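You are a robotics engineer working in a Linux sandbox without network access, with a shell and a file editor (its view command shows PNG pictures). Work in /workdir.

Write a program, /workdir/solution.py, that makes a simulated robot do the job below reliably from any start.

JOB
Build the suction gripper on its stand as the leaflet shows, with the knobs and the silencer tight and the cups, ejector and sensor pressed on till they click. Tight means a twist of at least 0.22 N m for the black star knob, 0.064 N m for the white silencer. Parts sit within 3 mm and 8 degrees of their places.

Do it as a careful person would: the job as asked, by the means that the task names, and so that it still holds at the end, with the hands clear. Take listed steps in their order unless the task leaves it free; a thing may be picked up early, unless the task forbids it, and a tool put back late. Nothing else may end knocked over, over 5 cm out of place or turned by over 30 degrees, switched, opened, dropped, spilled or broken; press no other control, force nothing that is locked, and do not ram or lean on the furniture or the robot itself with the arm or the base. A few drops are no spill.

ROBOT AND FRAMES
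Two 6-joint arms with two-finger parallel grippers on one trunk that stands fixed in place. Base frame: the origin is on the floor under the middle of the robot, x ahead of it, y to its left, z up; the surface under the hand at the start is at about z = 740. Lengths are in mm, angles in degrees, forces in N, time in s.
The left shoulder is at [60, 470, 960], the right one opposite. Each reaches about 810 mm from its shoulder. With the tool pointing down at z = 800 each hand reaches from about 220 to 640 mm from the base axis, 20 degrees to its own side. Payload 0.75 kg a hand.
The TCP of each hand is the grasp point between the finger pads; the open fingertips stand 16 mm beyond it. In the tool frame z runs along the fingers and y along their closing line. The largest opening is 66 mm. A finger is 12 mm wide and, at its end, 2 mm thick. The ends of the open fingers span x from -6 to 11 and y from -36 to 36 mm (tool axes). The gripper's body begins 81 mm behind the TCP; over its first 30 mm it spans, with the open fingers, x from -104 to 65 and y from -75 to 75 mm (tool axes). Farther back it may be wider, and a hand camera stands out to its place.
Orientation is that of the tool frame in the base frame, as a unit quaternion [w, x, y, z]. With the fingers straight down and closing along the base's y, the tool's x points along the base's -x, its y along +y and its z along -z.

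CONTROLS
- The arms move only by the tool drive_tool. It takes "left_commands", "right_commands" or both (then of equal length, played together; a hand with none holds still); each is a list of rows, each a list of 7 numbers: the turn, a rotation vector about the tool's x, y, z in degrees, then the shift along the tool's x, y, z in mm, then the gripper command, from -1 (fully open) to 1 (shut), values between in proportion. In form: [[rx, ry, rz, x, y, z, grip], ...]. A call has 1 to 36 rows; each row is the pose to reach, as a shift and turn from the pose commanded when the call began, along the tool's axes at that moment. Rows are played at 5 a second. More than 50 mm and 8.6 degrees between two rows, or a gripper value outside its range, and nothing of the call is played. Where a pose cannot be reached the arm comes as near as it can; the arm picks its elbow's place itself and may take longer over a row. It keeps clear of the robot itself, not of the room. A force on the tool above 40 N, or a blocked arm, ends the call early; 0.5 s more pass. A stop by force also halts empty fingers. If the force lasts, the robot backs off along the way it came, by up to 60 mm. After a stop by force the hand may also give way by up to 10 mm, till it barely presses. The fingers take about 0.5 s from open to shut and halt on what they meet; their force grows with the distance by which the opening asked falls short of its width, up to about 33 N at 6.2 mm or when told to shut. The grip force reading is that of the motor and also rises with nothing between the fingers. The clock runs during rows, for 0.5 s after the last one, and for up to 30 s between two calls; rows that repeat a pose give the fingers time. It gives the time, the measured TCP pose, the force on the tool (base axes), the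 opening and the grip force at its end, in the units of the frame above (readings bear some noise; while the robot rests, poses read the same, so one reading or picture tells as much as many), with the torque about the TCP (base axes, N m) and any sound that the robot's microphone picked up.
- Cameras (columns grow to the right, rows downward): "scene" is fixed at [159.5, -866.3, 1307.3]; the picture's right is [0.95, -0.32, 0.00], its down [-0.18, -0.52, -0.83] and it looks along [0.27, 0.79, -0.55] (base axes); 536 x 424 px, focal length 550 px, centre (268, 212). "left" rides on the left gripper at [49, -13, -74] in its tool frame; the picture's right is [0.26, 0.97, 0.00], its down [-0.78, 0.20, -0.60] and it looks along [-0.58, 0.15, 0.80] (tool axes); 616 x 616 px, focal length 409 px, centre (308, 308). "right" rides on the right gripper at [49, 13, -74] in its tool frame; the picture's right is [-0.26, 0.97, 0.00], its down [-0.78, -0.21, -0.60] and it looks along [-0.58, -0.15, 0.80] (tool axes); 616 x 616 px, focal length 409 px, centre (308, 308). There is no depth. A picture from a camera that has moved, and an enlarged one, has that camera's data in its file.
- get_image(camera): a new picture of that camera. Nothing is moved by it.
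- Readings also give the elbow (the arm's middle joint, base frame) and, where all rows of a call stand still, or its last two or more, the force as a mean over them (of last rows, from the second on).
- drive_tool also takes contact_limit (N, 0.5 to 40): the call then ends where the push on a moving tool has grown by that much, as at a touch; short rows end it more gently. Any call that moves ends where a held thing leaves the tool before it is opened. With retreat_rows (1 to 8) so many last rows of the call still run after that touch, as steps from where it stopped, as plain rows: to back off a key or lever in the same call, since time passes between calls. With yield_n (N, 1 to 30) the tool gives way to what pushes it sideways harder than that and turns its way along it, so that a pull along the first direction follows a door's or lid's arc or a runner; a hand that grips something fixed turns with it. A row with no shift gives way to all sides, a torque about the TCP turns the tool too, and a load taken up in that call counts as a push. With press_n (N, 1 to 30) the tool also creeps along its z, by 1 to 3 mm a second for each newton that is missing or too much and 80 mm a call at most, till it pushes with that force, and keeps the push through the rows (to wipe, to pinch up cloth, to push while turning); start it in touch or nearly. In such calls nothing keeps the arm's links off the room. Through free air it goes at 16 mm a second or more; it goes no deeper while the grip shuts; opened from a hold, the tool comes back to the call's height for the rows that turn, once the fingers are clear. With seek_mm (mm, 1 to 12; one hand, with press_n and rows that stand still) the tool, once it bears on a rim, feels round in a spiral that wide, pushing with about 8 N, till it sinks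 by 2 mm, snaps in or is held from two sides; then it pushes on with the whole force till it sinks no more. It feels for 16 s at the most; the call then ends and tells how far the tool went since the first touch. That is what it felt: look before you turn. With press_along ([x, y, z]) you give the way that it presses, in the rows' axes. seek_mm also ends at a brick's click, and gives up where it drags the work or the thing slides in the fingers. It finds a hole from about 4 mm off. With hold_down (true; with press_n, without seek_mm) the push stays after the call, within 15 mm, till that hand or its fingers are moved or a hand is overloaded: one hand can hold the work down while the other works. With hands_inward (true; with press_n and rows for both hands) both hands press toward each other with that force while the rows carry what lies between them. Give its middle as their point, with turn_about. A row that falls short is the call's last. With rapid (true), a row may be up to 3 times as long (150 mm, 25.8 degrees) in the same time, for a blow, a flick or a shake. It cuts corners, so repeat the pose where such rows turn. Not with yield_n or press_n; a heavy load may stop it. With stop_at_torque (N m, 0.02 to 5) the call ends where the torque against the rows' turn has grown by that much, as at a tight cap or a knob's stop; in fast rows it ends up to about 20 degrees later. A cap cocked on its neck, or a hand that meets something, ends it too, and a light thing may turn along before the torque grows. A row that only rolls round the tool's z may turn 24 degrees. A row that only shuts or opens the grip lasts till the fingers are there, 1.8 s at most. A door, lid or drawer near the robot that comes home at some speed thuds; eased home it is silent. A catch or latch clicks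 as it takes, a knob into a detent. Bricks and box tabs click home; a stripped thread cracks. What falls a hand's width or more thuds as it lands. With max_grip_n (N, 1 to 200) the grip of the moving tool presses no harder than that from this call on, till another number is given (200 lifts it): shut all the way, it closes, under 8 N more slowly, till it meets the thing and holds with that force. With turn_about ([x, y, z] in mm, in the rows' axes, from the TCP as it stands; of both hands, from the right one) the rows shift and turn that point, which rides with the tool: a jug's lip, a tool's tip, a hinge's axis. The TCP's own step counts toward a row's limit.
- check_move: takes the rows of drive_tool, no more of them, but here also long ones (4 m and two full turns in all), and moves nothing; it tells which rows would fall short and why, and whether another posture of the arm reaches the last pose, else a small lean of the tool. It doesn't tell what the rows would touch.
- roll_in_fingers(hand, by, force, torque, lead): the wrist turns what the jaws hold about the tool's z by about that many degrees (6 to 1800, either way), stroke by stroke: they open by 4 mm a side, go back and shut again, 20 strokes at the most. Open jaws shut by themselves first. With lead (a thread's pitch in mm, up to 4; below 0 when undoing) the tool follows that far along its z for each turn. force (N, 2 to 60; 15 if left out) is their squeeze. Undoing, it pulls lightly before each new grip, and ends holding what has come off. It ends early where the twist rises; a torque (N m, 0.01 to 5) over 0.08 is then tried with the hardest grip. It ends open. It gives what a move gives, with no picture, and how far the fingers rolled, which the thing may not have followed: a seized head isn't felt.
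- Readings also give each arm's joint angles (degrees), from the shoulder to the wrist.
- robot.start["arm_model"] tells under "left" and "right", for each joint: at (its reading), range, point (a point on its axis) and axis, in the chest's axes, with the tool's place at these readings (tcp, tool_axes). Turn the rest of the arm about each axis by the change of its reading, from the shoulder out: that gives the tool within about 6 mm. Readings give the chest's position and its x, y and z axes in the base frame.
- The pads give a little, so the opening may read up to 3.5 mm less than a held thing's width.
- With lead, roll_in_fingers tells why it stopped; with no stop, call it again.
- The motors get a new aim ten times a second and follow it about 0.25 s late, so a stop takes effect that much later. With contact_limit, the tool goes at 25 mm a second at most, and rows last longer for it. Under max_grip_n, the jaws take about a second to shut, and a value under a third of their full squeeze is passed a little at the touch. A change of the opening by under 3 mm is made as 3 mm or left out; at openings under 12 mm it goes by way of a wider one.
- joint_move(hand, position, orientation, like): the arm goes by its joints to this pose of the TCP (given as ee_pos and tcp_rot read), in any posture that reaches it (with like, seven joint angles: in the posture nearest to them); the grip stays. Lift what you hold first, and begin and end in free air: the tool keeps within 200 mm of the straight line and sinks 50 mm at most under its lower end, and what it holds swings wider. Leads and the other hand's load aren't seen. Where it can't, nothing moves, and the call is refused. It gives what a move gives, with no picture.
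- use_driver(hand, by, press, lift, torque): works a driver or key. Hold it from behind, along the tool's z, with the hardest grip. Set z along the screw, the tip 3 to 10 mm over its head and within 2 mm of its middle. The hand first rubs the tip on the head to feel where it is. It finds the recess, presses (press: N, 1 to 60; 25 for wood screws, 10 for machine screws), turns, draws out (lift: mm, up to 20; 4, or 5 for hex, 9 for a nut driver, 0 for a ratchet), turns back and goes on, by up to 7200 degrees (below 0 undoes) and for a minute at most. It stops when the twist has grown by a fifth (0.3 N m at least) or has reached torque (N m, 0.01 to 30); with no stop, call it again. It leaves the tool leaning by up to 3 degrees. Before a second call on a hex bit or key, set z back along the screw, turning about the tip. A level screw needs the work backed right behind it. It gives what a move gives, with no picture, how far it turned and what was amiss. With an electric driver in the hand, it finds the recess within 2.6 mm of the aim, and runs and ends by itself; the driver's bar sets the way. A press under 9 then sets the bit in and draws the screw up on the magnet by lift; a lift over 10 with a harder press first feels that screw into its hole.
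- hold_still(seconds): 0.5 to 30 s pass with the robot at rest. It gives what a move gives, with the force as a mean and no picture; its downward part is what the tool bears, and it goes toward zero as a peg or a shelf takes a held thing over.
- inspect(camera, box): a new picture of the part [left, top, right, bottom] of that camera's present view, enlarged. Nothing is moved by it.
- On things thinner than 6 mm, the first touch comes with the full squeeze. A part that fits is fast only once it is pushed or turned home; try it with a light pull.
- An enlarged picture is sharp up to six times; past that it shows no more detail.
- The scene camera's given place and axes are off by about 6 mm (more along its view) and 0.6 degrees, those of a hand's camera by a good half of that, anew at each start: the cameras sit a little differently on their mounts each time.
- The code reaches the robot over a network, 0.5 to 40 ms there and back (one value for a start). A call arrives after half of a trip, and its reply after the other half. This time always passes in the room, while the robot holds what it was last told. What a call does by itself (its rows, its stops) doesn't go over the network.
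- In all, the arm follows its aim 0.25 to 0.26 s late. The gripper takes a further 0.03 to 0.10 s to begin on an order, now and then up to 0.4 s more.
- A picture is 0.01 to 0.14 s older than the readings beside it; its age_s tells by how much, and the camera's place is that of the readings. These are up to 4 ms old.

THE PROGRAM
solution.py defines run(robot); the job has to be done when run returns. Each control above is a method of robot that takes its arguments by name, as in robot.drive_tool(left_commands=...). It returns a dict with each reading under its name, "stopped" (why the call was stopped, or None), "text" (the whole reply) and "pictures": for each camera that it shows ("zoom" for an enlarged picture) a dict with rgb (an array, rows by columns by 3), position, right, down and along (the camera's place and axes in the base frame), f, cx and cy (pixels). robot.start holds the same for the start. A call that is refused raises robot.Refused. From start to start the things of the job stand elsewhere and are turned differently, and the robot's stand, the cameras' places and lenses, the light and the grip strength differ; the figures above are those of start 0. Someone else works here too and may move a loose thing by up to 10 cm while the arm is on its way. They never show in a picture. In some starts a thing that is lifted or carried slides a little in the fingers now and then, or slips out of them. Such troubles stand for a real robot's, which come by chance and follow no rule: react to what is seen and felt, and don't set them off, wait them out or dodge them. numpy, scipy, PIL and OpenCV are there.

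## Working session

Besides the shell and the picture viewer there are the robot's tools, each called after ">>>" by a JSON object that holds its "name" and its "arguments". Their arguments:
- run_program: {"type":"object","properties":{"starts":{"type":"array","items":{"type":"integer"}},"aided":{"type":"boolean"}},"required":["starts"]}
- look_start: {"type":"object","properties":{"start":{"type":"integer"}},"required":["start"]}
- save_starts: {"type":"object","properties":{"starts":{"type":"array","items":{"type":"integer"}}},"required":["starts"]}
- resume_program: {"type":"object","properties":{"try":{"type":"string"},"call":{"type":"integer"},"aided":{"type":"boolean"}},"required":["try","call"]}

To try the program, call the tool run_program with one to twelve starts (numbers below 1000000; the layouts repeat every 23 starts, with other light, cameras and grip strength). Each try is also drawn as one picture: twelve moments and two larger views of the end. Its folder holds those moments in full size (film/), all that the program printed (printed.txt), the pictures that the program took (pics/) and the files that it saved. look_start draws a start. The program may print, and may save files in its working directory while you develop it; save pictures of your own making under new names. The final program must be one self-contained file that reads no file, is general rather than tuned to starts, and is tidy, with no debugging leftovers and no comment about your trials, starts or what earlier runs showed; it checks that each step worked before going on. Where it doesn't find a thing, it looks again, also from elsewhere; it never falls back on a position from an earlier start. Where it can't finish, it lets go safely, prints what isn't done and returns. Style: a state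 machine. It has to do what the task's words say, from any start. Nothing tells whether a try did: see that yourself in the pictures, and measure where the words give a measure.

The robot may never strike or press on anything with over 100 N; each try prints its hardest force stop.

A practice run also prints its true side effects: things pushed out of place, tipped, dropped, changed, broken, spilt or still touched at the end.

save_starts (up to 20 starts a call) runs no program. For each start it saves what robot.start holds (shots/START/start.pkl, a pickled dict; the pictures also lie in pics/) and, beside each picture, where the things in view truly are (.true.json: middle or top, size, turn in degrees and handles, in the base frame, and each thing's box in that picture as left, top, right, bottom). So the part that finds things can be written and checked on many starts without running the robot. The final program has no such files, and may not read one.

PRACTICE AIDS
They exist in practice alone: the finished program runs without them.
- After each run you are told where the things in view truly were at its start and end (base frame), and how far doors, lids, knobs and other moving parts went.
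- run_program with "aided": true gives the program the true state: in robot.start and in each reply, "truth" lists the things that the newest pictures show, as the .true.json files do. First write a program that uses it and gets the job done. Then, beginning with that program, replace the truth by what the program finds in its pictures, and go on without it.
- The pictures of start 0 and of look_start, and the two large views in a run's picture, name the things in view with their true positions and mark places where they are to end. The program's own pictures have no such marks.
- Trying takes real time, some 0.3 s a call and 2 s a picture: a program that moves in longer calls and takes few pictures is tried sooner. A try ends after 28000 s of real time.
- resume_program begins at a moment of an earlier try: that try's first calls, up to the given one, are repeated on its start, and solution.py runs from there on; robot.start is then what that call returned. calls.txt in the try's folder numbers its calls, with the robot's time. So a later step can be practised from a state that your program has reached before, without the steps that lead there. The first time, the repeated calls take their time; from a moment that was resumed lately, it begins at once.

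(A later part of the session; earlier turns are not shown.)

```bash
cd /workdir/dev && cat p4_arm.py
```

```text
# ---------------------------------------------------------------- moving an arm

OPEN = 66.0  # widest opening of the fingers
REACH = 596.0  # farthest that the wrist is sent from the shoulder
STIFF = 584.0  # beyond this, the joints' friction can read as a force that stops a move
MARGINS = np.array([3, 0.6, 3, 3, 3, 3])  # kept from the ends of each joint's range
SLACK = np.array([0.3, 0.5, 0.55, 0.2, 0.25, 0.25])  # how far friction lets each joint trail its command
STIFFNESS = np.array([43, 265, 227, 10, 37, 10])  # of each joint, in N m per radian
HAND_BALLS = np.array([(0, 36, 0, 40), (0, -36, 0, 40), (0, 40, -50, 48), (0, -40, -50, 48), (0, 52, -92, 52), (0, -52, -92, 52),
                       (43, 0, -92, 57), (-92, 0, -132, 58), (0, 0, -140, 62), (0, 0, -200, 62)])  # middles and radii


class Microphone:
    """Follows by ear whether a push fit has yet to click, or has popped out again."""

    def __init__(self):
        self.unsnapped = False

    def listen(self, reply):
        for sound in re.findall("pop|click|snap", str(reply.get("heard"))):
            self.unsnapped = sound == "pop"


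class Arm:
    """One arm with its fingers and its camera. Poses are true ones; joint angles are those that the motors read."""

    def __init__(self, robot, side, microphone):
        self.robot, self.side, self.microphone = robot, side, microphone
        self.chain = Chain(robot.start["arm_model"][side], np.round(robot.start["chest position"]))
        self.offsets = np.zeros(6)  # true joint angles minus read ones
        self.bound = np.inf  # how far to the left the hand may go
        self.take(robot.start)
        self.given_mount = inv(self.chain.forward(self.joints)) @ View(robot.start["pictures"][side]).read
        self.mount = self.seen_mount = self.given_mount  # the camera in the tool frame
        self.gains = np.ones(3)
        self.command = self.joints
        self.sense = np.zeros(6)  # the way that each joint moved last
        self.opening = OPEN
        self.load = None  # the part in the fingers, placed in the tool frame

    def take(self, reply):
        self.reply = reply
        self.microphone.listen(reply)
        w, x, y, z = reply[self.side + "_tcp_rot"]
        self.position = reply[self.side + "_ee_pos"]
        self.joints = self.chain.inverse(pose(self.position, Rotation.from_quat([x, y, z, w]).as_matrix()))
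        read = np.array(reply[self.side + "_joint angles"])[JOINTS]
        if not abs(self.joints - read).max() < 1:
            self.joints = read
        self.width = reply[self.side + "_grip_width"]
        return reply

    def forward(self, joints):
        return self.chain.forward(joints + self.offsets)

    @property
    def tool(self):
        return self.forward(self.joints)

    @property
    def load_solids(self):
        return squashed(self.load.kind, self.width, self.load.place[1, :3])

    def stretch(self, tools):
        """Distance from the shoulder to the wrist."""
        return norm(tools[..., :3, 3] + tools[..., :3, :3] @ self.chain.wrist - self.chain.shoulder, axis=-1)

    def in_the_clear(self, joints):
        """Whether the hand keeps clear of the bench that carries the arms, of its own arm's foot and of the wall."""
        tools = self.chain.forward(joints)
        x, y, z = np.moveaxis(tools[..., :3, :3] @ HAND_BALLS[:, :3].T + tools[..., :3, 3:] - self.chain.shoulder[:, None], -2, 0)
        gaps = [np.hypot(np.maximum(out - extent, 0), z - np.clip(z, bottom, top))
                for out, (extent, bottom, top) in ((x, BENCH), (np.hypot(x, y), FOOT))]
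        return np.all(np.minimum.reduce([*gaps, self.bound - self.chain.shoulder[1] - y]) > HAND_BALLS[:, 3], axis=-1)

    def solve(self, tools):
        """Joint angles for tool poses; NaN where the arm would come too near to one of its limits."""
        joints = self.chain.inverse(tools) - self.offsets
        free = np.all((joints > self.chain.limits[:, 0] + MARGINS) & (joints < self.chain.limits[:, 1] - MARGINS), axis=-1)
        free &= (joints[..., 4] > 8) & (joints[..., 2] < 162) & (abs(joints[..., 3]) < 110)
        free &= (abs(joints[..., 5]) < 100) | (joints[..., 4] < 100)
        free &= (self.stretch(tools) < REACH) & self.in_the_clear(joints)
        return np.where(free[..., None], joints, np.nan)

    def lag(self, joints):
        """How far the command has to lead each joint, against friction and the arm's weight."""
        leverage = max(0.0, norm((self.chain.links(joints)[1] - self.chain.shoulder)[:2]) - 300) / 275
        return self.sense * SLACK + leverage * np.array([0, 0.35 * self.sense[1] - 0.75, 0, 0, 0, 0])

    def recover_command(self, share=1.0):
        """Infers the command that the robot holds from where its joints have come to rest."""
        self.command = self.command + share * (self.joints + self.lag(self.joints) - self.command)

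    def play(self, commands, **options):
        """Sends joint commands, one for each row, in as few calls as the rows allow."""
        commands = list(commands)
        while commands:
            origin, rows = inv(self.chain.forward(self.command)), []
            while commands and len(rows) < 36 and (not rows or norm(rows[-1][:3]) < 158):
                last = commands.pop(0)
                rows.append([*map(float, step_vector(origin @ self.chain.forward(last))), 1 - 2 * self.opening / OPEN])
            self.take(self.robot.drive_tool(**{self.side + "_commands": rows}, **options))
            self.command = last
            if self.reply["stopped"]:
                self.command, self.sense = self.joints, np.zeros(6)
                return False
        return True

    def between(self, start, end, speed):
        """Joint commands from start to end that begin and finish gently; speed is in mm a row."""
        tools = self.chain.forward(np.linspace(start, end, 9))
        steps = np.array([step_vector(inv(a) @ b) for a, b in zip(tools, tools[1:])])
        length = 8 * max(norm(steps[:, 3:], axis=1).max() / speed, norm(steps[:, :3], axis=1).max() / 6.5)
        shares = np.linspace(0, 1, int(1.5 * length) + 2)[1:, None]
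        return list(start + (end - start) * shares ** 2 * (3 - 2 * shares))

    def follow(self, waypoints):
        """Moves through joint waypoints and comes to rest; the last of several legs goes slowly."""
        commands, last, command = [], self.joints, self.command
        for joints in waypoints:
            moving, final = abs(joints - last) > 0.3, joints is waypoints[-1]
            self.sense = np.where(moving, np.sign(joints - last), self.sense)
            speed = 22.0 if final and self.forward(joints)[2, 3] < TABLE + 150 else 45.0
            commands += self.between(command, joints + self.lag(joints), speed)
            commands += commands[-1:] * (5 if final else 2)
            last, command = joints, commands[-1]
        arrived = self.play(commands)
        if arrived:
            self.recover_command(moving)
        return arrived

    def settle(self, target, direction, tolerance=0.9):
        """Comes to rest on the target, with every joint arriving the way it will go on along the direction."""
        goal, before = (self.chain.inverse(shift(*-back * direction) @ target) - self.offsets for back in (0, 3))
        motion = 6 * (goal - before)
        sense = np.where(motion < -0.1, -1.0, 1.0)
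        wind = sense * np.maximum(abs(motion), 0.7)
        for attempt in range(6):
            self.sense = -sense
            commands = self.between(self.command, goal - wind + self.lag(goal), 30.0)
            self.sense = sense
            commands += commands[-1:] + [goal - wind * share + self.lag(goal) for share in (0.6, 0.3, 0.1, 0, 0, 0)]
            arrived = self.play(commands)
            miss = self.tool[:3, 3] - target[:3, 3]
            if not arrived and self.stretch(target) < STIFF:
                return False
            self.recover_command(arrived * (0.6 if attempt else 0.9))
            if arrived and norm(np.cross(miss, direction)) < tolerance * (1 + 0.1 * attempt) and abs(miss @ direction) < 3.5:
                return True
        return norm(miss) < 4

    def advance(self, way, speed=6.0, **options):
        """Shifts the tool in a straight line; joints that turn back take up their slack, idle ones are relaxed."""
        shares = np.linspace(0, 1, int(norm(way) / speed) + 2)
        path = self.chain.inverse(np.array([shift(*way * share) @ self.tool for share in shares]))
        path = path[np.isfinite(path[:, 0])]
        motion, command = path[-1] - path[0], self.command - self.lag(self.joints)
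        self.sense = np.where(abs(motion) > 0.012 * norm(way), np.sign(motion), np.clip(self.sense, -0.3, 0.3))
        commands = list(command + self.lag(self.joints) + path[1:] - path[0]) or [self.command]
        return self.play(commands + commands[-1:] * 2, **options)

    def descend(self, target, speed=5.0, nudges=1, up=EZ):
        """Goes down in a straight line to the height of a tool pose; gives how far above it the tool has stayed."""
        for attempt in range(1 + nudges):
            short = self.tool[2, 3] - target[2, 3]
            if short < 0.7 or not self.advance(-up * (min(short, 3.0) if attempt else short), speed):
                break
        return self.tool[2, 3] - target[2, 3]

    def nudge(self, goal):
        """Brings the joints that have stayed short of nearby angles there, without a wind-up."""
        short = np.clip((goal - self.joints) / 0.25, -1, 1)
        self.sense = 0.6 * short
        if self.play(np.linspace(self.command, goal + self.lag(goal), 3)[[1, 2, 2, 2]]):
            self.recover_command(0.7 * (abs(short) == 1))

    def bearing(self, force):
        """How far beyond its place each joint has to be sent, by its softness, for the tool to bear straight down."""
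        levers = self.forward(self.joints + np.eye(6))[:, 2, 3] - self.tool[2, 3]
        return -force * levers * np.degrees(1) ** 2 / 1000 / STIFFNESS

    def relax(self, force=0.0):
        """Takes back whatever the command asks beyond carrying the arm's weight and bearing down with a force."""
        self.sense = np.zeros(6)
        self.play(np.linspace(self.command, self.joints + self.lag(self.joints) + self.bearing(force), 4)[1:])

    def push_home(self, forces):
        """Bears straight down harder and harder until it clicks."""
        start, beyond, last = self.command, self.bearing(1.0), 0
        for force in forces:
            ramp = [*np.linspace(last, force, 6)[1:], force, force, force]
            if not self.microphone.unsnapped or not self.play(start + np.outer(ramp, beyond)):
                break
            last = force
        self.relax()

    def trace(self, path, stride, force=0.0, **options):
        """Follows a path of joint angles, with a row for every so many of its points, and bears down with a force."""
        commands, path = [], path[np.int32(np.linspace(0, len(path) - 1, (len(path) - 2) // stride + 2))]
        beyond = self.bearing(force)
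        for last, joints in zip([path[0], *path], path):
            self.sense = np.clip((joints - last) / 0.2, -1, 1)
            commands.append(joints + self.lag(joints) + beyond)
        return self.play(commands[1:] + commands[-1:], rapid=True, **options)

    @property
    def twist(self):
        """The torque on the tool against a clockwise roll, in N m."""
        return -self.tool[:3, 2] @ self.reply[self.side + "_moment"]

    def set_opening(self, opening, **options):
        self.opening = float(np.clip(opening, 0, OPEN))
        self.play([self.command] * 2, **options)

    def picture(self):
        return HandView(self, self.robot.get_image(camera=self.side)["pictures"][self.side])


class HandView(View):
    """A picture of a hand's camera, with the state of the arm that took it."""

    def __init__(self, arm, picture):
        super().__init__(picture, arm.gains)
        self.arm, self.width = arm, arm.width
        self.joints = arm.chain.inverse(pose(arm.position, (self.read @ inv(arm.given_mount))[:3, :3]))
        if not abs(self.joints - arm.joints).max() < 3:
            self.joints = arm.joints
        self.fingers = finger_tips(self.width + 2) + finger_roots(self.width)

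    @property
    def tool(self):
        return self.arm.forward(self.joints)

    @property
    def camera(self):
        return self.tool @ self.arm.mount

    def bodies(self, things=()):
        """The fingers and the given (solids, pose) things of the base frame, in the camera's frame."""
        to_camera = inv(self.camera)
        return [(self.fingers, inv(self.arm.mount))] + [(solids, to_camera @ place) for solids, place in things]

    def hidden(self, bodies, margin):
        """Mask of the pixels that lie on the bodies or within a margin of them."""
        grid = np.stack(np.meshgrid(*(np.arange(1.5, side, 4) for side in self.size)), axis=-1)
        mask = np.uint8(self.cast(bodies, grid.reshape(-1, 2)) >= 0).reshape(grid.shape[:2])
        mask = cv2.resize(mask, tuple(self.size), interpolation=cv2.INTER_NEAREST)
        return cv2.dilate(mask, cv2.getStructuringElement(cv2.MORPH_ELLIPSE, (2 * margin + 1,) * 2)) > 0

    def pixels(self, points):
        return self.project(apply(inv(self.camera), points))

    def on_level(self, pixels, height):
        """Where the rays through the pixels meet a level plane."""
        camera = self.camera
        rays = self.rays(pixels) @ camera[:3, :3].T
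        return camera[:3, 3] + rays * (height - camera[2, 3]) / np.minimum(rays[..., 2:], -1e-3)
```

```bash
cd /workdir/dev && cat p9_job.py
```

```text
# ---------------------------------------------------------------- the job

# Turns to run down, the grip in N while doing so, and the rise of torque in N m that shows tightness.
# A firm grip on the silencer can lever the ejector out of its catch, so it is kept for the last twist.
THREADS = {"knob": (6.1, 25, 0.26), "silencer": (3.0, 4, 0.085)}
SQUEEZE = 25  # a grip that tightens a thread and slips before it is harmed
BITE = 18  # fingers that slip on a tight part walk off it, so they turn no farther at a time near the thread's end
FEED = 7.0  # the push that makes the hand follow a thread, in N
PUSHES = (7, 13, 19, 26, 31)
# How high over a seat the fingertips press, and their opening. Under the silencer, the ejector is first seated, then latched.
TOPS = {"sensor": [(44, 0)], "ejector": [(26, 12)], "silencer": [(34, 0), (3, 40)], "cup": [(29, 0)]}
ASTRAY = 4.0  # a part that is this far to the side of its seat has skidded off it
ASIDES = 8  # the most parts that are put aside
PATIENCE = 9  # setbacks in a row, after which the work is given up


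class Setback(Exception):
    """A step has not had the outcome that it should have."""


def require(condition, trouble):
    if not condition:
        raise Setback(trouble)


def next_aim(misses):
    """The sideways offset that is likeliest to find a hole, given the tracks along which a part has skidded on its rim."""
    grid = np.array(list(itertools.product(np.linspace(-3.6, 3.6, 25), repeat=2)))
    belief = (1 + norm(grid, axis=1) ** 2 / 4) ** -2.5
    for miss in misses:
        belief *= 1 - 0.9 * np.exp(-norm(grid[:, None] - miss, axis=-1) ** 2).max(1)
    return grid[(np.exp(-norm(grid[:, None] - grid, axis=-1) ** 2) @ belief).argmax()]


class Job:
    def __init__(self, robot):
        self.robot, self.microphone = robot, Microphone()
        self.troubles = Setback, robot.Refused, ValueError, IndexError  # the last two come of fits and paths that break down
        self.arms = [Arm(robot, side, self.microphone) for side in ("left", "right")]
        self.world = World(shift(*np.mean([arm.chain.shoulder for arm in self.arms], axis=0)))
        self.active = None  # the arm that is out of its parking place
        self.seat = self.part = self.move = None
        self.origin = self.goal = self.target = None  # the part's pose at its pick and at its goal, and the tool's pose there
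        self.offset = None  # of the load from its goal, as last seen
        self.misses = []  # series of offsets at which the part has met the rim of its seat
        self.to_go = None  # degrees that a thread has left to turn; None when nothing is left to tighten
        self.failed_state, self.failures, self.searches = None, 0, 0
        self.clearing, self.asides = False, 0  # whether the part is only being put aside, and how many have been

    def step(self, state):
        """Runs one state and gives the next one."""
        try:
            return getattr(self, state)()
        except self.troubles as trouble:
            print(f"{self.seat.name if self.seat else 'stand'}, {state}: {trouble}")
            self.failed_state = state
            return "recover"

    # ---- moving

    def park(self, arm):
        place = arm.chain.shoulder + (230, 0, 120)
        arm.follow(route(arm, arm.solve(facing(arm, place)), self.world.obstacles()))
        self.active = None

    def go(self, arm, tool):
        """Takes an arm to a tool pose through free air, once the other arm is out of the way."""
        goal = arm.solve(tool)
        if np.isnan(goal[0]):
            return False
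        if self.active not in (None, arm):
            self.park(self.active)
        self.active = arm
        tries = 1 if arm.stretch(tool) < STIFF else 3
        return any(arm.follow(route(arm, goal, self.world.obstacles())) for _ in range(tries))

    def view_from(self, arm, tools):
        """A picture from the first of the tool poses that is within reach and clear of everything."""
        obstacles, points = self.world.obstacles(), carried_points(arm)
        for tool in tools:
            if arm.stretch(tool) < STIFF and np.isfinite(arm.solve(tool)[0]) and room(obstacles, apply(tool, points), 25.0) >= 25:
                self.go(arm, tool)
                return arm.picture()
        return None

    # ---- getting to know the table

    def locate_stand(self):
        world = self.world
        views = [HandView(arm, self.robot.start["pictures"][arm.side]) for arm in self.arms]
        for arm in sorted(self.arms, key=lambda arm: -abs(arm.tool[1, 3])):
            self.park(arm)
        places = [(arm, np.array([x, y * np.sign(arm.chain.shoulder[1]), TABLE]))
                  for x, y in ((420, 100), (420, 300), (330, 0), (520, 200)) for arm in self.arms]
        while views or places:
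            if not views:
                arm, place = places.pop(0)
                views.append(self.view_from(arm, [viewpoint(arm, place, 430, lean) for lean in (0, 10, 20)]))
            view = views.pop(0)
            fit = view and find_stand(view)
            if fit:
                place = view.camera @ fit.place
                world.stand = pose((*place[:2, 3], TABLE), turn(heading(place[:3, 0]) * EZ))
                for arm in self.arms:
                    arm.bound = world.stand[1, 3] + TABLE_END + 40
                return "calibrate"
        return "finish"

    def calibrate(self):
        world = self.world
        for arm in self.arms:
            for distance, lean, roll, sway in ((340, 0, 0, 0), (240, 0, 70, 0), (260, 0, 0, 22), (240, 20, 0, 0),
                                               (260, 0, 0, -22), (240, 0, -70, 0), (280, -22, 0, 0)):
                beam = apply(world.stand, BEAM * EZ)
                view = self.view_from(arm, [viewpoint(arm, beam, distance + 4 * more, lean + more, roll, sway)
                                            for more in range(0, 50, 6)])
                fit = view and find_stand(view)
                if fit:
                    world.sights.append((view, fit))
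                    world.calibrate()
            own = [view for view, _ in world.sights if view.arm is arm]
            if len(own) < 3:
                return "finish"
            arm.seen_mount = find_mount(own)
            world.calibrate()
            world.balance(own)
        views, world.sights = [view for view, _ in world.sights], []
        world.find_leaflet(views[::2])
        for view in views:
            world.observe(view)
        return "survey"

    def survey(self, done=lambda: False):
        """Looks at the table from above until every cell that can be shown has been seen; each search looks from elsewhere."""
        world, other = self.world, self.searches
        for arm in sorted(self.arms, key=lambda arm: arm is not self.active):
            side = np.sign(arm.chain.shoulder[1])
            tools = [facing(arm, arm.chain.shoulder + (*turn(-side * angle * EZ)[:2, 0] * radius, 110 - 25 * other), lean, roll)
                     for angle in range(-5 * other, 61, 12) for radius in (230, 330, 430, 520)
                     for lean in (-22, 0) for roll in (0, 60, -60)]
            tools = np.array([tool for tool in tools if np.isfinite(arm.solve(tool)[0]) and tool[0, 3] < 560])
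            view = HandView(arm, self.robot.start["pictures"][arm.side])
            free = np.uint8(~view.hidden(view.bodies(), 22))
            shows = []
            for camera in tools @ arm.mount:
                pixels, sight = view.project(apply(inv(camera), CELLS)), camera[:3, 3] - CELLS
                near = norm(sight, axis=-1) < np.minimum(620, 1.6 * sight[..., 2])
                shows.append(near & view.inside(pixels, 22) & (view.sample(free, pixels) > 0))
            shows = np.array(shows) & (side * CELLS[..., 1] > -20) & world.wanted()
            tries = np.zeros(world.seen.shape, int)
            while not done():
                gains = (shows & ~world.seen & (tries < 3)).sum((1, 2))
                if gains.max() < 12:
                    break
                best = gains.argmax()
                tries += shows[best]
                shows[best] = False
                view = self.view_from(arm, [tools[best]])
                if view:
                    world.observe(view)
        return "choose"

    # ---- taking a part

    def planner(self, part, without=(), seats=()):
        return Planner(self.world, self.arms, part, self.world.obstacles([part, *without], seats), 0.4 * self.failures)

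    def plan(self):
        """The next move of the chosen part."""
        planner = self.planner(self.part)
        return planner.aside() if self.clearing else planner.to_seat(self.seat)

    def in_the_way(self):
        """A loose part that has to be put aside now, so that it or a neighbour can be taken when its turn comes."""
        world, seats, gone = self.world, [], []
        for step_seats in STEPS:
            seats += [seat for seat in step_seats if seat.name not in world.fitted]
            parts = [part for part in world.loose if any(seat.kind == part.kind for seat in step_seats)]
            for part in parts:
                if self.planner(part, gone, seats).can_pick():
                    continue
                near = sorted(world.loose, key=lambda other: norm(other.middle - part.middle))
                count = next((count for count in range(1, 6) if self.planner(part, near[:count]).can_pick()), 0)
                if count and self.planner(near[count - 1]).aside():
                    return near[count - 1]
            gone += parts
        return None

    def choose(self):
        """Takes the first step of the leaflet that is not done, and pairs its seats with the loose parts."""
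        world = self.world
        seats = next(filter(None, ([seat for seat in seats if seat.name not in world.fitted] for seats in STEPS)), None)
        if seats is None:
            return "finish"
        self.seat, self.part = seats[0], self.in_the_way() if self.asides < ASIDES else None
        self.clearing = self.part is not None
        if self.clearing:
            self.asides += 1
            return "approach"
        seats = [seat for seat in seats if seat.kind == self.seat.kind]
        parts = [part for part in world.loose if part.kind == self.seat.kind and part.setbacks < 3 + 2 * self.searches]
        if not parts:
            return "search"
        moves = [[planner.to_seat(seat, direct=True) for seat in seats] for planner in map(self.planner, parts)]
        costs = np.array([[min(move.cost, 8) if move else 8 for move in row] for row in moves])
        costs = costs + [[2 * part.setbacks + np.clip(part.doubt / 300 - 2.5, 0, 3)] for part in parts]
        part, seat = min(zip(*linear_sum_assignment(costs)), key=lambda pair: costs[pair])
        self.seat, self.part = seats[seat], parts[part]
        return "approach"

    def sight_part(self, view, reach):
        """Refines the place of the chosen part by a close picture."""
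        part = self.part
        turns = [spin(z=yaw) for yaw in ((0, 20, -20) if part.kind == "knob" and reach > 5 else (0,))]
        others = view.bodies(self.world.furniture())
        fit = track(view, SHAPES[part.kind], inv(view.camera) @ part.place, [0.4, 0.4, 10, 6, 6, 1.5],
                    others, level_frame(part), reach, turns)
        note("part", view, fit)
        if part.kind == "ejector" and is_reversed(view, fit.place, others):
            say("REVERSED")
            part.place = view.camera @ fit.place @ REVERSAL
            return reach > 5 and self.sight_part(view, 5.0)
        if fit.support < 0.45:
            return False
        say("moved", step_vector(inv(part.place @ level_frame(part)) @ view.camera @ fit.place @ level_frame(part)))
        place = view.camera @ fit.place
        part.place = place if part.kind in (*PERIODS, "knob") else nearest_twin(part.kind, place, part.place)
        if part not in self.world.loose:
            self.world.loose.append(part)
        return True

    def approach(self):
        """Takes a close look at the part on the way to it."""
        part = self.part
        move = self.plan()
        require(move, "no grasp is within reach")
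        arm, pick = move.arm, part.place @ move.pick
        arm.opening = OPEN
        ways = (170, 140, 200) if part.kind == "arm" else (100, 70, 130)
        view = self.view_from(arm, [pick @ shift(z=-way) for way in ways]
                              + [viewpoint(arm, part.middle, 240, lean) for lean in range(0, 50, 8)])
        require(view, "there is no place to look from")
        self.world.observe(view)
        if not self.sight_part(view, 10.0):
            self.world.loose = [each for each in self.world.loose if each is not part]
            raise Setback("the part is not where it was")
        self.move = self.plan()
        require(self.move, "no grasp is within reach")
        return "grasp"

    def grasp(self):
        part, move, arm = self.part, self.move, self.move.arm
        arm.opening, up = move.openings[0], upward(part.place)
        require(self.go(arm, shift(*move.grasp.rise * up) @ part.place @ move.pick), "the way to the part is blocked")
        require(self.sight_part(arm.picture(), 5.0), "the part is not where it was")
        pick = part.place @ move.pick
        require(arm.settle(shift(*(move.grasp.rise - 6) * up) @ pick, -unit(up)), "the hand does not settle over the part")
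        require(arm.descend(pick, nudges=2, up=up) < 3.5, "the fingers do not get down to the part")
        arm.set_opening(0, max_grip_n=200)
        say("closed", arm.width, step_vector(inv(pick) @ arm.tool))
        require(move.grasp.least < arm.width < move.grasp.width + 3 + move.grasp.skew / 6, "the fingers have missed the part")
        self.world.loose.remove(part)
        self.origin = pick @ inv(move.put)
        arm.load = Part(part.kind, inv(move.put))
        self.misses, self.to_go = [], None
        require(arm.advance(RISE * up), "the part does not lift")
        return "align"

    # ---- putting it in its place

    def measure_load(self, view):
        load, arm = view.arm.load, view.arm
        others, pads = view.bodies(self.world.furniture()), inv(load.place) @ shift(*self.move.grasp.pad)
        spread = [0.7, 1.5, 10 if load.kind == "knob" else 1.5, 2.5, 0.4, 3]
        fit = track(view, arm.load_solids, inv(arm.mount) @ load.place, spread, others, pads, 5.0)
        if fit.support < 0.75:
            note("load0", view, fit)
            slides = [shift(*-way * view.tool[2, :3]) @ spin(y=tilt) for way in (0, 8, -8) for tilt in (0, 12, -12)]
            slid = track(view, arm.load_solids, inv(arm.mount) @ load.place, [1, 10, 2, 6, 0.5, 6], others, pads, 6.0, slides)
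            fit = slid if slid.support > fit.support + 0.08 else fit
        note("load", view, fit)
        say("in hand", step_vector(arm.mount @ fit.place @ self.move.put))
        if fit.support > 0.5:
            load.place = arm.mount @ (on_its_hole(view, fit.place) if load.kind == "arm" and self.move.seated else fit.place)
< truncated lines 287-319 >
... self.offset = (held - self.goal)[:3, 3]
        say("OFFSET", self.offset, turn_vector(held @ inv(self.goal)))
        return self.offset

    def align(self):
        move, arm = self.move, self.move.arm
        entry = self.seat.entry if move.seated else 0.0
        require(self.go(arm, shift(z=entry + HOVER) @ move.goal @ move.put), "the way is blocked")
        self.measure()
        if not move.seated:
            return "set_down"
        aim = next_aim(self.misses)
        for attempt in range(4):
            require(arm.settle(shift(*aim, entry + 6) @ self.target, -EZ, 0.8), "the hand does not settle over the seat")
            if norm(self.measure()[:2] - aim) < 0.9 + 0.25 * attempt:
                break
        return "insert"

    def set_down(self):
        arm = self.move.arm
        require(arm.settle(shift(z=HOVER - 4) @ self.target, -EZ, 3.0), "the hand does not settle over the table")
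        arm.descend(shift(z=-1.5) @ self.target, 3.0, 1)
        say("down miss", (arm.tool - self.target)[:3, 3])
        return "release"

    def insert(self):
        """Lowers the part; where it comes down on a rim, it is lifted to be aimed a little to the side."""
        seat, arm = self.seat, self.move.arm
        aimed = self.offset
        self.microphone.unsnapped |= seat.kind in PRESSED
        arm.descend(shift(z=seat.entry - 6) @ self.target, 3.0, 0)
        touched = self.measure()
        if touched[2] > seat.entry - 2.5 and norm(touched[:2]) < ASTRAY:
            arm.advance(-4 * EZ, 2.0)
            self.measure()
        if self.offset[2] > seat.entry - 2.5 or norm(self.offset[:2]) >= ASTRAY:
            self.misses.append(np.linspace(aimed + np.clip((touched - aimed) / 2, -1, 1), self.offset, 3)[:, :2])
            require(len(self.misses) % 6, "the part does not go on")
            arm.advance(EZ * HOVER)
            return "align"
        if seat.kind in SCREWED:
            self.to_go = int(360 * THREADS[seat.kind][0])
            return "screw"
        short = arm.descend(self.target, nudges=1)
        say("insert miss", (arm.tool - self.target)[:3, 3])
        require(norm((arm.tool - self.target)[:2, 3]) < ASTRAY + 2.5, "the part has skidded off its seat")
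        if seat.kind in PRESSED:
            return "press"
        require(short < 9, "the part does not go down")
        return "release"

    def press(self):
        self.move.arm.push_home(PUSHES[:3])
        return "thumb" if self.microphone.unsnapped else "release"

    def thumb(self):
        """Presses with the fingertips on the top of a part that would rather slide in the fingers."""
        arm = self.move.arm
        if arm.load:
            arm.set_opening(self.move.openings[1])
            arm.load = None
        for top, opening in TOPS[self.seat.kind]:
            touch = shift(*apply(self.goal, top * EZ) - apply(self.target, TIP)) @ self.target
            if self.microphone.unsnapped:
                arm.advance(EZ * max(touch[2, 3] + 18 - arm.tool[2, 3], 8))
                arm.set_opening(opening)
                require(arm.settle(shift(z=14) @ touch, -EZ), "the hand does not settle over the part")
                arm.descend(shift(z=2) @ touch, 3.0)
                arm.push_home(PUSHES)
        require(not self.microphone.unsnapped, "the part does not click")
        arm.advance(EZ * 12)
        return "release"

    def straddle(self):
        """Brings the fingertips over the ejector on both sides of the silencer, after the ejector has come unsnapped."""
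        top, opening = TOPS["silencer"][-1]
        holds = [tool_down(top * EZ, yaw) @ spin(y=lean) @ shift(*-TIP)
                 for lean in (0, 6, -6, 12, -12, 20, -20, 28, -28) for yaw in (90, -90)]
        seat = self.world.seat_pose(self.seat)
        reachable = [(arm, hold) for hold in holds for arm in self.arms if arm.stretch(shift(z=50) @ seat @ hold) < STIFF
                     and np.isfinite(arm.solve(np.array([seat @ hold, shift(z=50) @ seat @ hold]))).all()]
        require(reachable, "the ejector is out of reach")
        arm, hold = reachable[0]
        self.move.arm, self.move.openings, arm.opening = arm, (opening, opening), opening
        require(self.go(arm, shift(z=50) @ seat @ hold), "the way is blocked")
        self.goal = self.measure_seat(arm.picture())
        self.target = self.goal @ hold
        require(arm.settle(shift(z=42) @ self.target, -EZ, 2.0), "the hand does not settle over the part")
        return "thumb"

    def strokes(self, hold):
        """Joint paths, a degree apart, of the clockwise turns round the seat's axis that begin with a tool pose in the seat."""
        path = self.move.arm.solve(np.array([self.goal @ spin(z=-angle) @ hold for angle in range(720)]))
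        return np.split(path, np.flatnonzero(~(abs(np.diff(path, axis=0)).max(1) < 8)) + 1)

    def regrip(self, path, stride, grip):
        """Lets go, centres the hand on a stroke's path and takes hold again at its beginning."""
        arm, start = self.move.arm, self.move.arm.forward(path[0])
        arm.set_opening(self.move.grasp.width + 14)
        back = path[max(1, abs(path - arm.joints).sum(1).argmin())::-1]
        arm.sense = np.zeros(6)
        require(arm.play(arm.between(arm.command, back[0] + arm.lag(back[0]), 6.0)), "the hand is blocked")
        require(arm.trace(back, stride), "the hand is blocked")
        say("regrip miss", (arm.tool - start)[:3, 3])
        for _ in range(6):
            if norm((arm.tool - start)[:3, 3] * (1, 1, 0.6)) > 1.6:
                arm.nudge(path[0])
                say("settled miss", (arm.tool - start)[:3, 3])
        require(norm((arm.tool - start)[:3, 3]) < 4.5, "the hand does not settle round the part")
        arm.relax(FEED / 2)
        arm.set_opening(0, max_grip_n=grip)
        say("gripped", (inv(arm.tool) @ self.goal)[:3, 3])
        require(arm.width > self.move.grasp.least, "the fingers have missed the part")

    def screw(self):
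        """Runs the part down in long strokes, and near the thread's end in short bites, until two in a row meet the twist."""
        move, arm = self.move, self.move.arm
        _, running, rise = THREADS[self.seat.kind]
        stride = int(np.clip(100 / max(abs(move.grasp.lean), 1), 5, 20))
        full = max(self.strokes(shift(z=1) @ move.put), key=len)
        middle = inv(self.goal) @ arm.forward(full[len(full) // 2])
        last = self.strokes(middle @ shift(x=move.grasp.pad[0] - 2.5))[0][:BITE + 1]  # with the part in the middle of the pads
        path, readings, tight = [], [], 0
        if arm.load:
            arm.set_opening(0, max_grip_n=running)
            level = (inv(self.goal) @ arm.tool @ arm.load.place)[2, 3]
            path = self.strokes(shift(z=level - 2) @ inv(arm.load.place))[0]
        while tight < 2:
            require(self.to_go > -700, "the thread does not come to an end")
            near_end = tight or self.to_go < 2 * BITE
            grip = 200 if self.to_go <= -120 else SQUEEZE if near_end else running
            if near_end or len(path) <= BITE:
                path = last if near_end and len(last) > BITE else full
                self.regrip(path, stride, grip)
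            count = BITE if near_end else min(max(self.to_go - 126, BITE), len(path) - 1)
            if count <= BITE:
                arm.trace(path[:count + 1], 6, FEED)
                readings.append(arm.twist)
                friction = np.clip(np.median(readings), 0.11, 0.15)
                tight = tight + 1 if grip >= SQUEEZE and arm.twist > friction + rise else 0
            elif not arm.trace(path[:count + 1], stride, FEED, stop_at_torque=0.3):
                count = max(BITE, int(abs(path - arm.joints).sum(1).argmin()))
                path = []
            path, self.to_go = path[count:], self.to_go - count
            say("bite", self.to_go, arm.twist, (inv(arm.tool) @ self.goal)[:3, 3], (arm.command - arm.joints)[5])
            require(arm.width > move.grasp.least, "the fingers have slipped off the part")
            self.failures = 0
            if tight < 2 and (self.microphone.unsnapped or arm.load and move.grasp.turn_cost > RETAKE):
                return "release"
        self.to_go = None
        return "release"

    def retake(self):
        """Takes hold again of a part that is on its thread but not tight."""
        move = self.planner(self.part).to_turn()
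        require(move, "no grasp is within reach")
        self.move, arm = move, move.arm
        arm.opening = move.grasp.width + 14
        require(self.go(arm, shift(z=RISE + 5) @ move.goal @ move.put), "the way is blocked")
        self.goal = nearest_twin(self.part.kind, self.measure_seat(arm.picture()), move.goal)
        self.target = self.goal @ move.put
        require(arm.settle(shift(z=RISE - 4) @ self.target, -EZ), "the hand does not settle over the part")
        require(arm.descend(shift(z=1) @ self.target) < 3.5, "the fingers do not get down to the part")
        return "screw"

    def release(self):
        move, arm, part = self.move, self.move.arm, self.part
        arm.relax()
        arm.set_opening(move.openings[1])
        part.place = nearest_twin(part.kind, self.world.seat_pose(self.seat) if move.seated else move.goal, self.goal)
        arm.load = None
        arm.advance(EZ * max(self.target[2, 3] + move.grasp.rise - arm.tool[2, 3], 5))
        if not move.seated:
            return "check_spot"
        return "thumb" if self.microphone.unsnapped and part.kind in PRESSED else "verify"

    def check_spot(self):
        self.part.doubt = 1000
        require(self.sight_part(self.move.arm.picture(), 8.0), "the part is not where it was put")
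        if not self.clearing:
            return "approach"
        self.failures = 0
        return "choose"

    def verify(self):
        """Makes sure that the part sits on its seat, from other sides too if the first picture leaves a doubt."""
        part, world, arm = self.part, self.world, self.move.arm
        turns = [spin(z=yaw) for yaw in ((0, 20, -20) if part.kind == "knob" else (0,))]
        for roll in (None, 0, 70, -70):
            view = arm.picture() if roll is None else self.view_from(
                arm, [viewpoint(arm, part.middle, 200, lean, roll) for lean in range(10, 60, 6)])
            if view is None:
                continue
            seat = nearest_twin(part.kind, self.measure_seat(view), part.place)
            fit = track(view, CLOSE[part.kind], inv(view.camera) @ seat, [1, 1, 15 if part.kind == "knob" else 2, 1, 1, 2],
                        view.bodies(world.furniture()), reach=3.0, variants=turns)
            note("seated", view, fit)
            offset = inv(seat) @ view.camera @ (on_its_hole(view, fit.place) if part.kind == "arm" else fit.place)
            say("VERIFY", step_vector(offset))
            shown = fit.support > 0.55 and fit.count > 15
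            if part.kind == "spring":
                shown = shows_spring(view, inv(view.camera) @ seat)
            if shown and part.kind == "silencer" and self.microphone.unsnapped:
                return "straddle"
            if shown and self.to_go is not None:
                return "retake"
            between_ribs = part.kind != "arm" or offset[2, 3] < 2.2 and norm(turn_vector(offset)) < 3.5
            if shown and norm(offset[:3, 3]) < 3.5 and between_ribs:
                part.place = part.place @ offset
                world.fitted[self.seat.name] = part
                self.failures = self.searches = 0
                return "choose"
        raise Setback("the part is not on its seat")

    # ---- when something has gone wrong

    def recover(self):
        """Gets the hand clear after a setback and decides where to take the work up again."""
        arm, move, failed = self.active, self.move, self.failed_state
        self.failures += 1
        if self.failures > PATIENCE + 3 or self.seat is None:
            return "finish"
        if failed == "thumb" and self.failures < 4:
            return "thumb"
        if failed in ("screw", "retake", "straddle") and self.failures < PATIENCE:
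            return "release"
        at_seat = failed in ("insert", "press", "screw")
        if arm and arm.load and (failed == "screw" or arm.width < move.grasp.least):
            if at_seat:
                return "release"
            self.part.place, arm.load = arm.tool @ arm.load.place, None
        if arm:
            if not arm.load:
                arm.set_opening(max(arm.opening, arm.width + 12))
            arm.advance(EZ * (self.seat.entry + 10 if at_seat else 30))
        if arm and arm.load:
            if self.failures % 3 == 0 or self.failures >= PATIENCE:
                move.goal, move.seated, move.openings = self.origin, False, move.openings[:1] * 2
            return "align"
        if self.failures >= PATIENCE:
            return "finish"
        if self.part is None:
            return "choose"
        self.part.doubt, self.part.setbacks = np.inf, self.part.setbacks + 1
        return "look_round"

    def look_round(self):
        """Looks from above at the table round the place where the part was last known to be."""
        place = np.r_[self.part.middle[:2], TABLE]
        arm = min(self.arms, key=lambda arm: norm(arm.chain.shoulder - place) - 100 * (arm is self.active))
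        arm.opening = OPEN
        for roll in (50, -50):
            view = self.view_from(arm, [viewpoint(arm, place, 300 + 3 * lean, lean, roll) for lean in range(0, 60, 6)])
            if view:
                self.world.observe(view)
        return "choose"

    def search(self):
        self.searches += 1
        if self.searches > 3:
            print(f"No part was found for the {self.seat.name}.")
            return "finish"
        self.world.seen[:] = False
        return self.survey(lambda: any(part.kind == self.seat.kind and not part.setbacks for part in self.world.loose))

    def finish(self):
        """Lets down what is still held, and takes the hands clear."""
        for arm in sorted(self.arms, key=lambda arm: arm is not self.active):
            try:
                if arm.load:
                    arm.advance(EZ * (TABLE - apply(arm.tool, carried_points(arm))[:, 2].min()), contact_limit=10)
                    arm.set_opening(arm.width + 12)
                    arm.load = None
                    arm.advance(EZ * RISE)
                self.park(arm)
            except self.troubles as trouble:
                print(f"The {arm.side} hand cannot be taken clear: {trouble}")
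        return "report"

    def report(self):
        undone = [seat.name for seats in STEPS for seat in seats if seat.name not in self.world.fitted]
        print("Not done: " + ", ".join(undone) + "." if undone else "The suction gripper is built.")
        return "done"


def run(robot):
    job, state = Job(robot), "locate_stand"
    while state != "done":
        state = job.step(state)
```

```bash
cd /workdir; ls; ls runs 2>/dev/null | tail -15; cat sm.py | head -30; cat bs.sh
```

```text
bs.sh
bt.sh
dev
lg.sh
lst.py
m.png
m2.png
mont.py
pics
runs
seg.sh
shots
sm.py
solution.py
st.sh
start0
tr.py
047_start34
047_start35
047_start36
048_start28
048_start31
048_start33
048_start35
048_start37
048_start39
048_start40
048_start42
048_start46
048_start47
048_start48
048_start49
import sys,glob,re,collections
for d in sorted(glob.glob(f'/workdir/runs/{sys.argv[1]}*'),key=lambda d:int(d.split('start')[1])):
    L=open(d+'/log.txt').read().split('\n');st=collections.Counter();seat='';bites=collections.defaultdict(list);ev=[];ins=collections.Counter()
    for l in L:
        if l and l[0]!=' ':
            s=l.split()[0];seat=' '.join(l.split()[1:-1]);st[s]+=1
            if s=='insert': ins[seat]+=1
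            if s in('thumb','straddle','retake','search'): ev.append(f'{s}:{seat}{l.split()[-1]}')
        elif ' bite ' in l: bites[seat].append((int(l.split()[1]),float(l.split()[2])))
        elif 'PRINT' in l: ev.append('!'+l.split('PRINT')[1].strip()[:70])
        else:
            m=re.search(r'\b(pop|thud|crack|clatter|strip)\w*',l)
            if m: ev.append(f'{m.group(0).upper()}:{seat}@{l.split()[0]}')
            if 'out of reach' in l: ev.append(f'reach@{l.split()[0]}')
    print(d.split('/')[-1],'grasps',st['grasp'],'misses',{k:v-1 for k,v in ins.items() if v>1})
    for k,v in bites.items(): print('   ',k,v[-1][0],[t for _,t in v[-6:]])
    print('   ',' | '.join(ev))
#!/bin/bash
f=$(ls -d /workdir/runs/$1* | head -1)/log.txt
grep "^[a-z]\|bite\|gripped\|heard\|PRINT\|stopped" $f | sed 's/  */ /g; s/ drive//; s/, /,/g; s/ p\[.*heard/ heard/' | cut -c1-130
```

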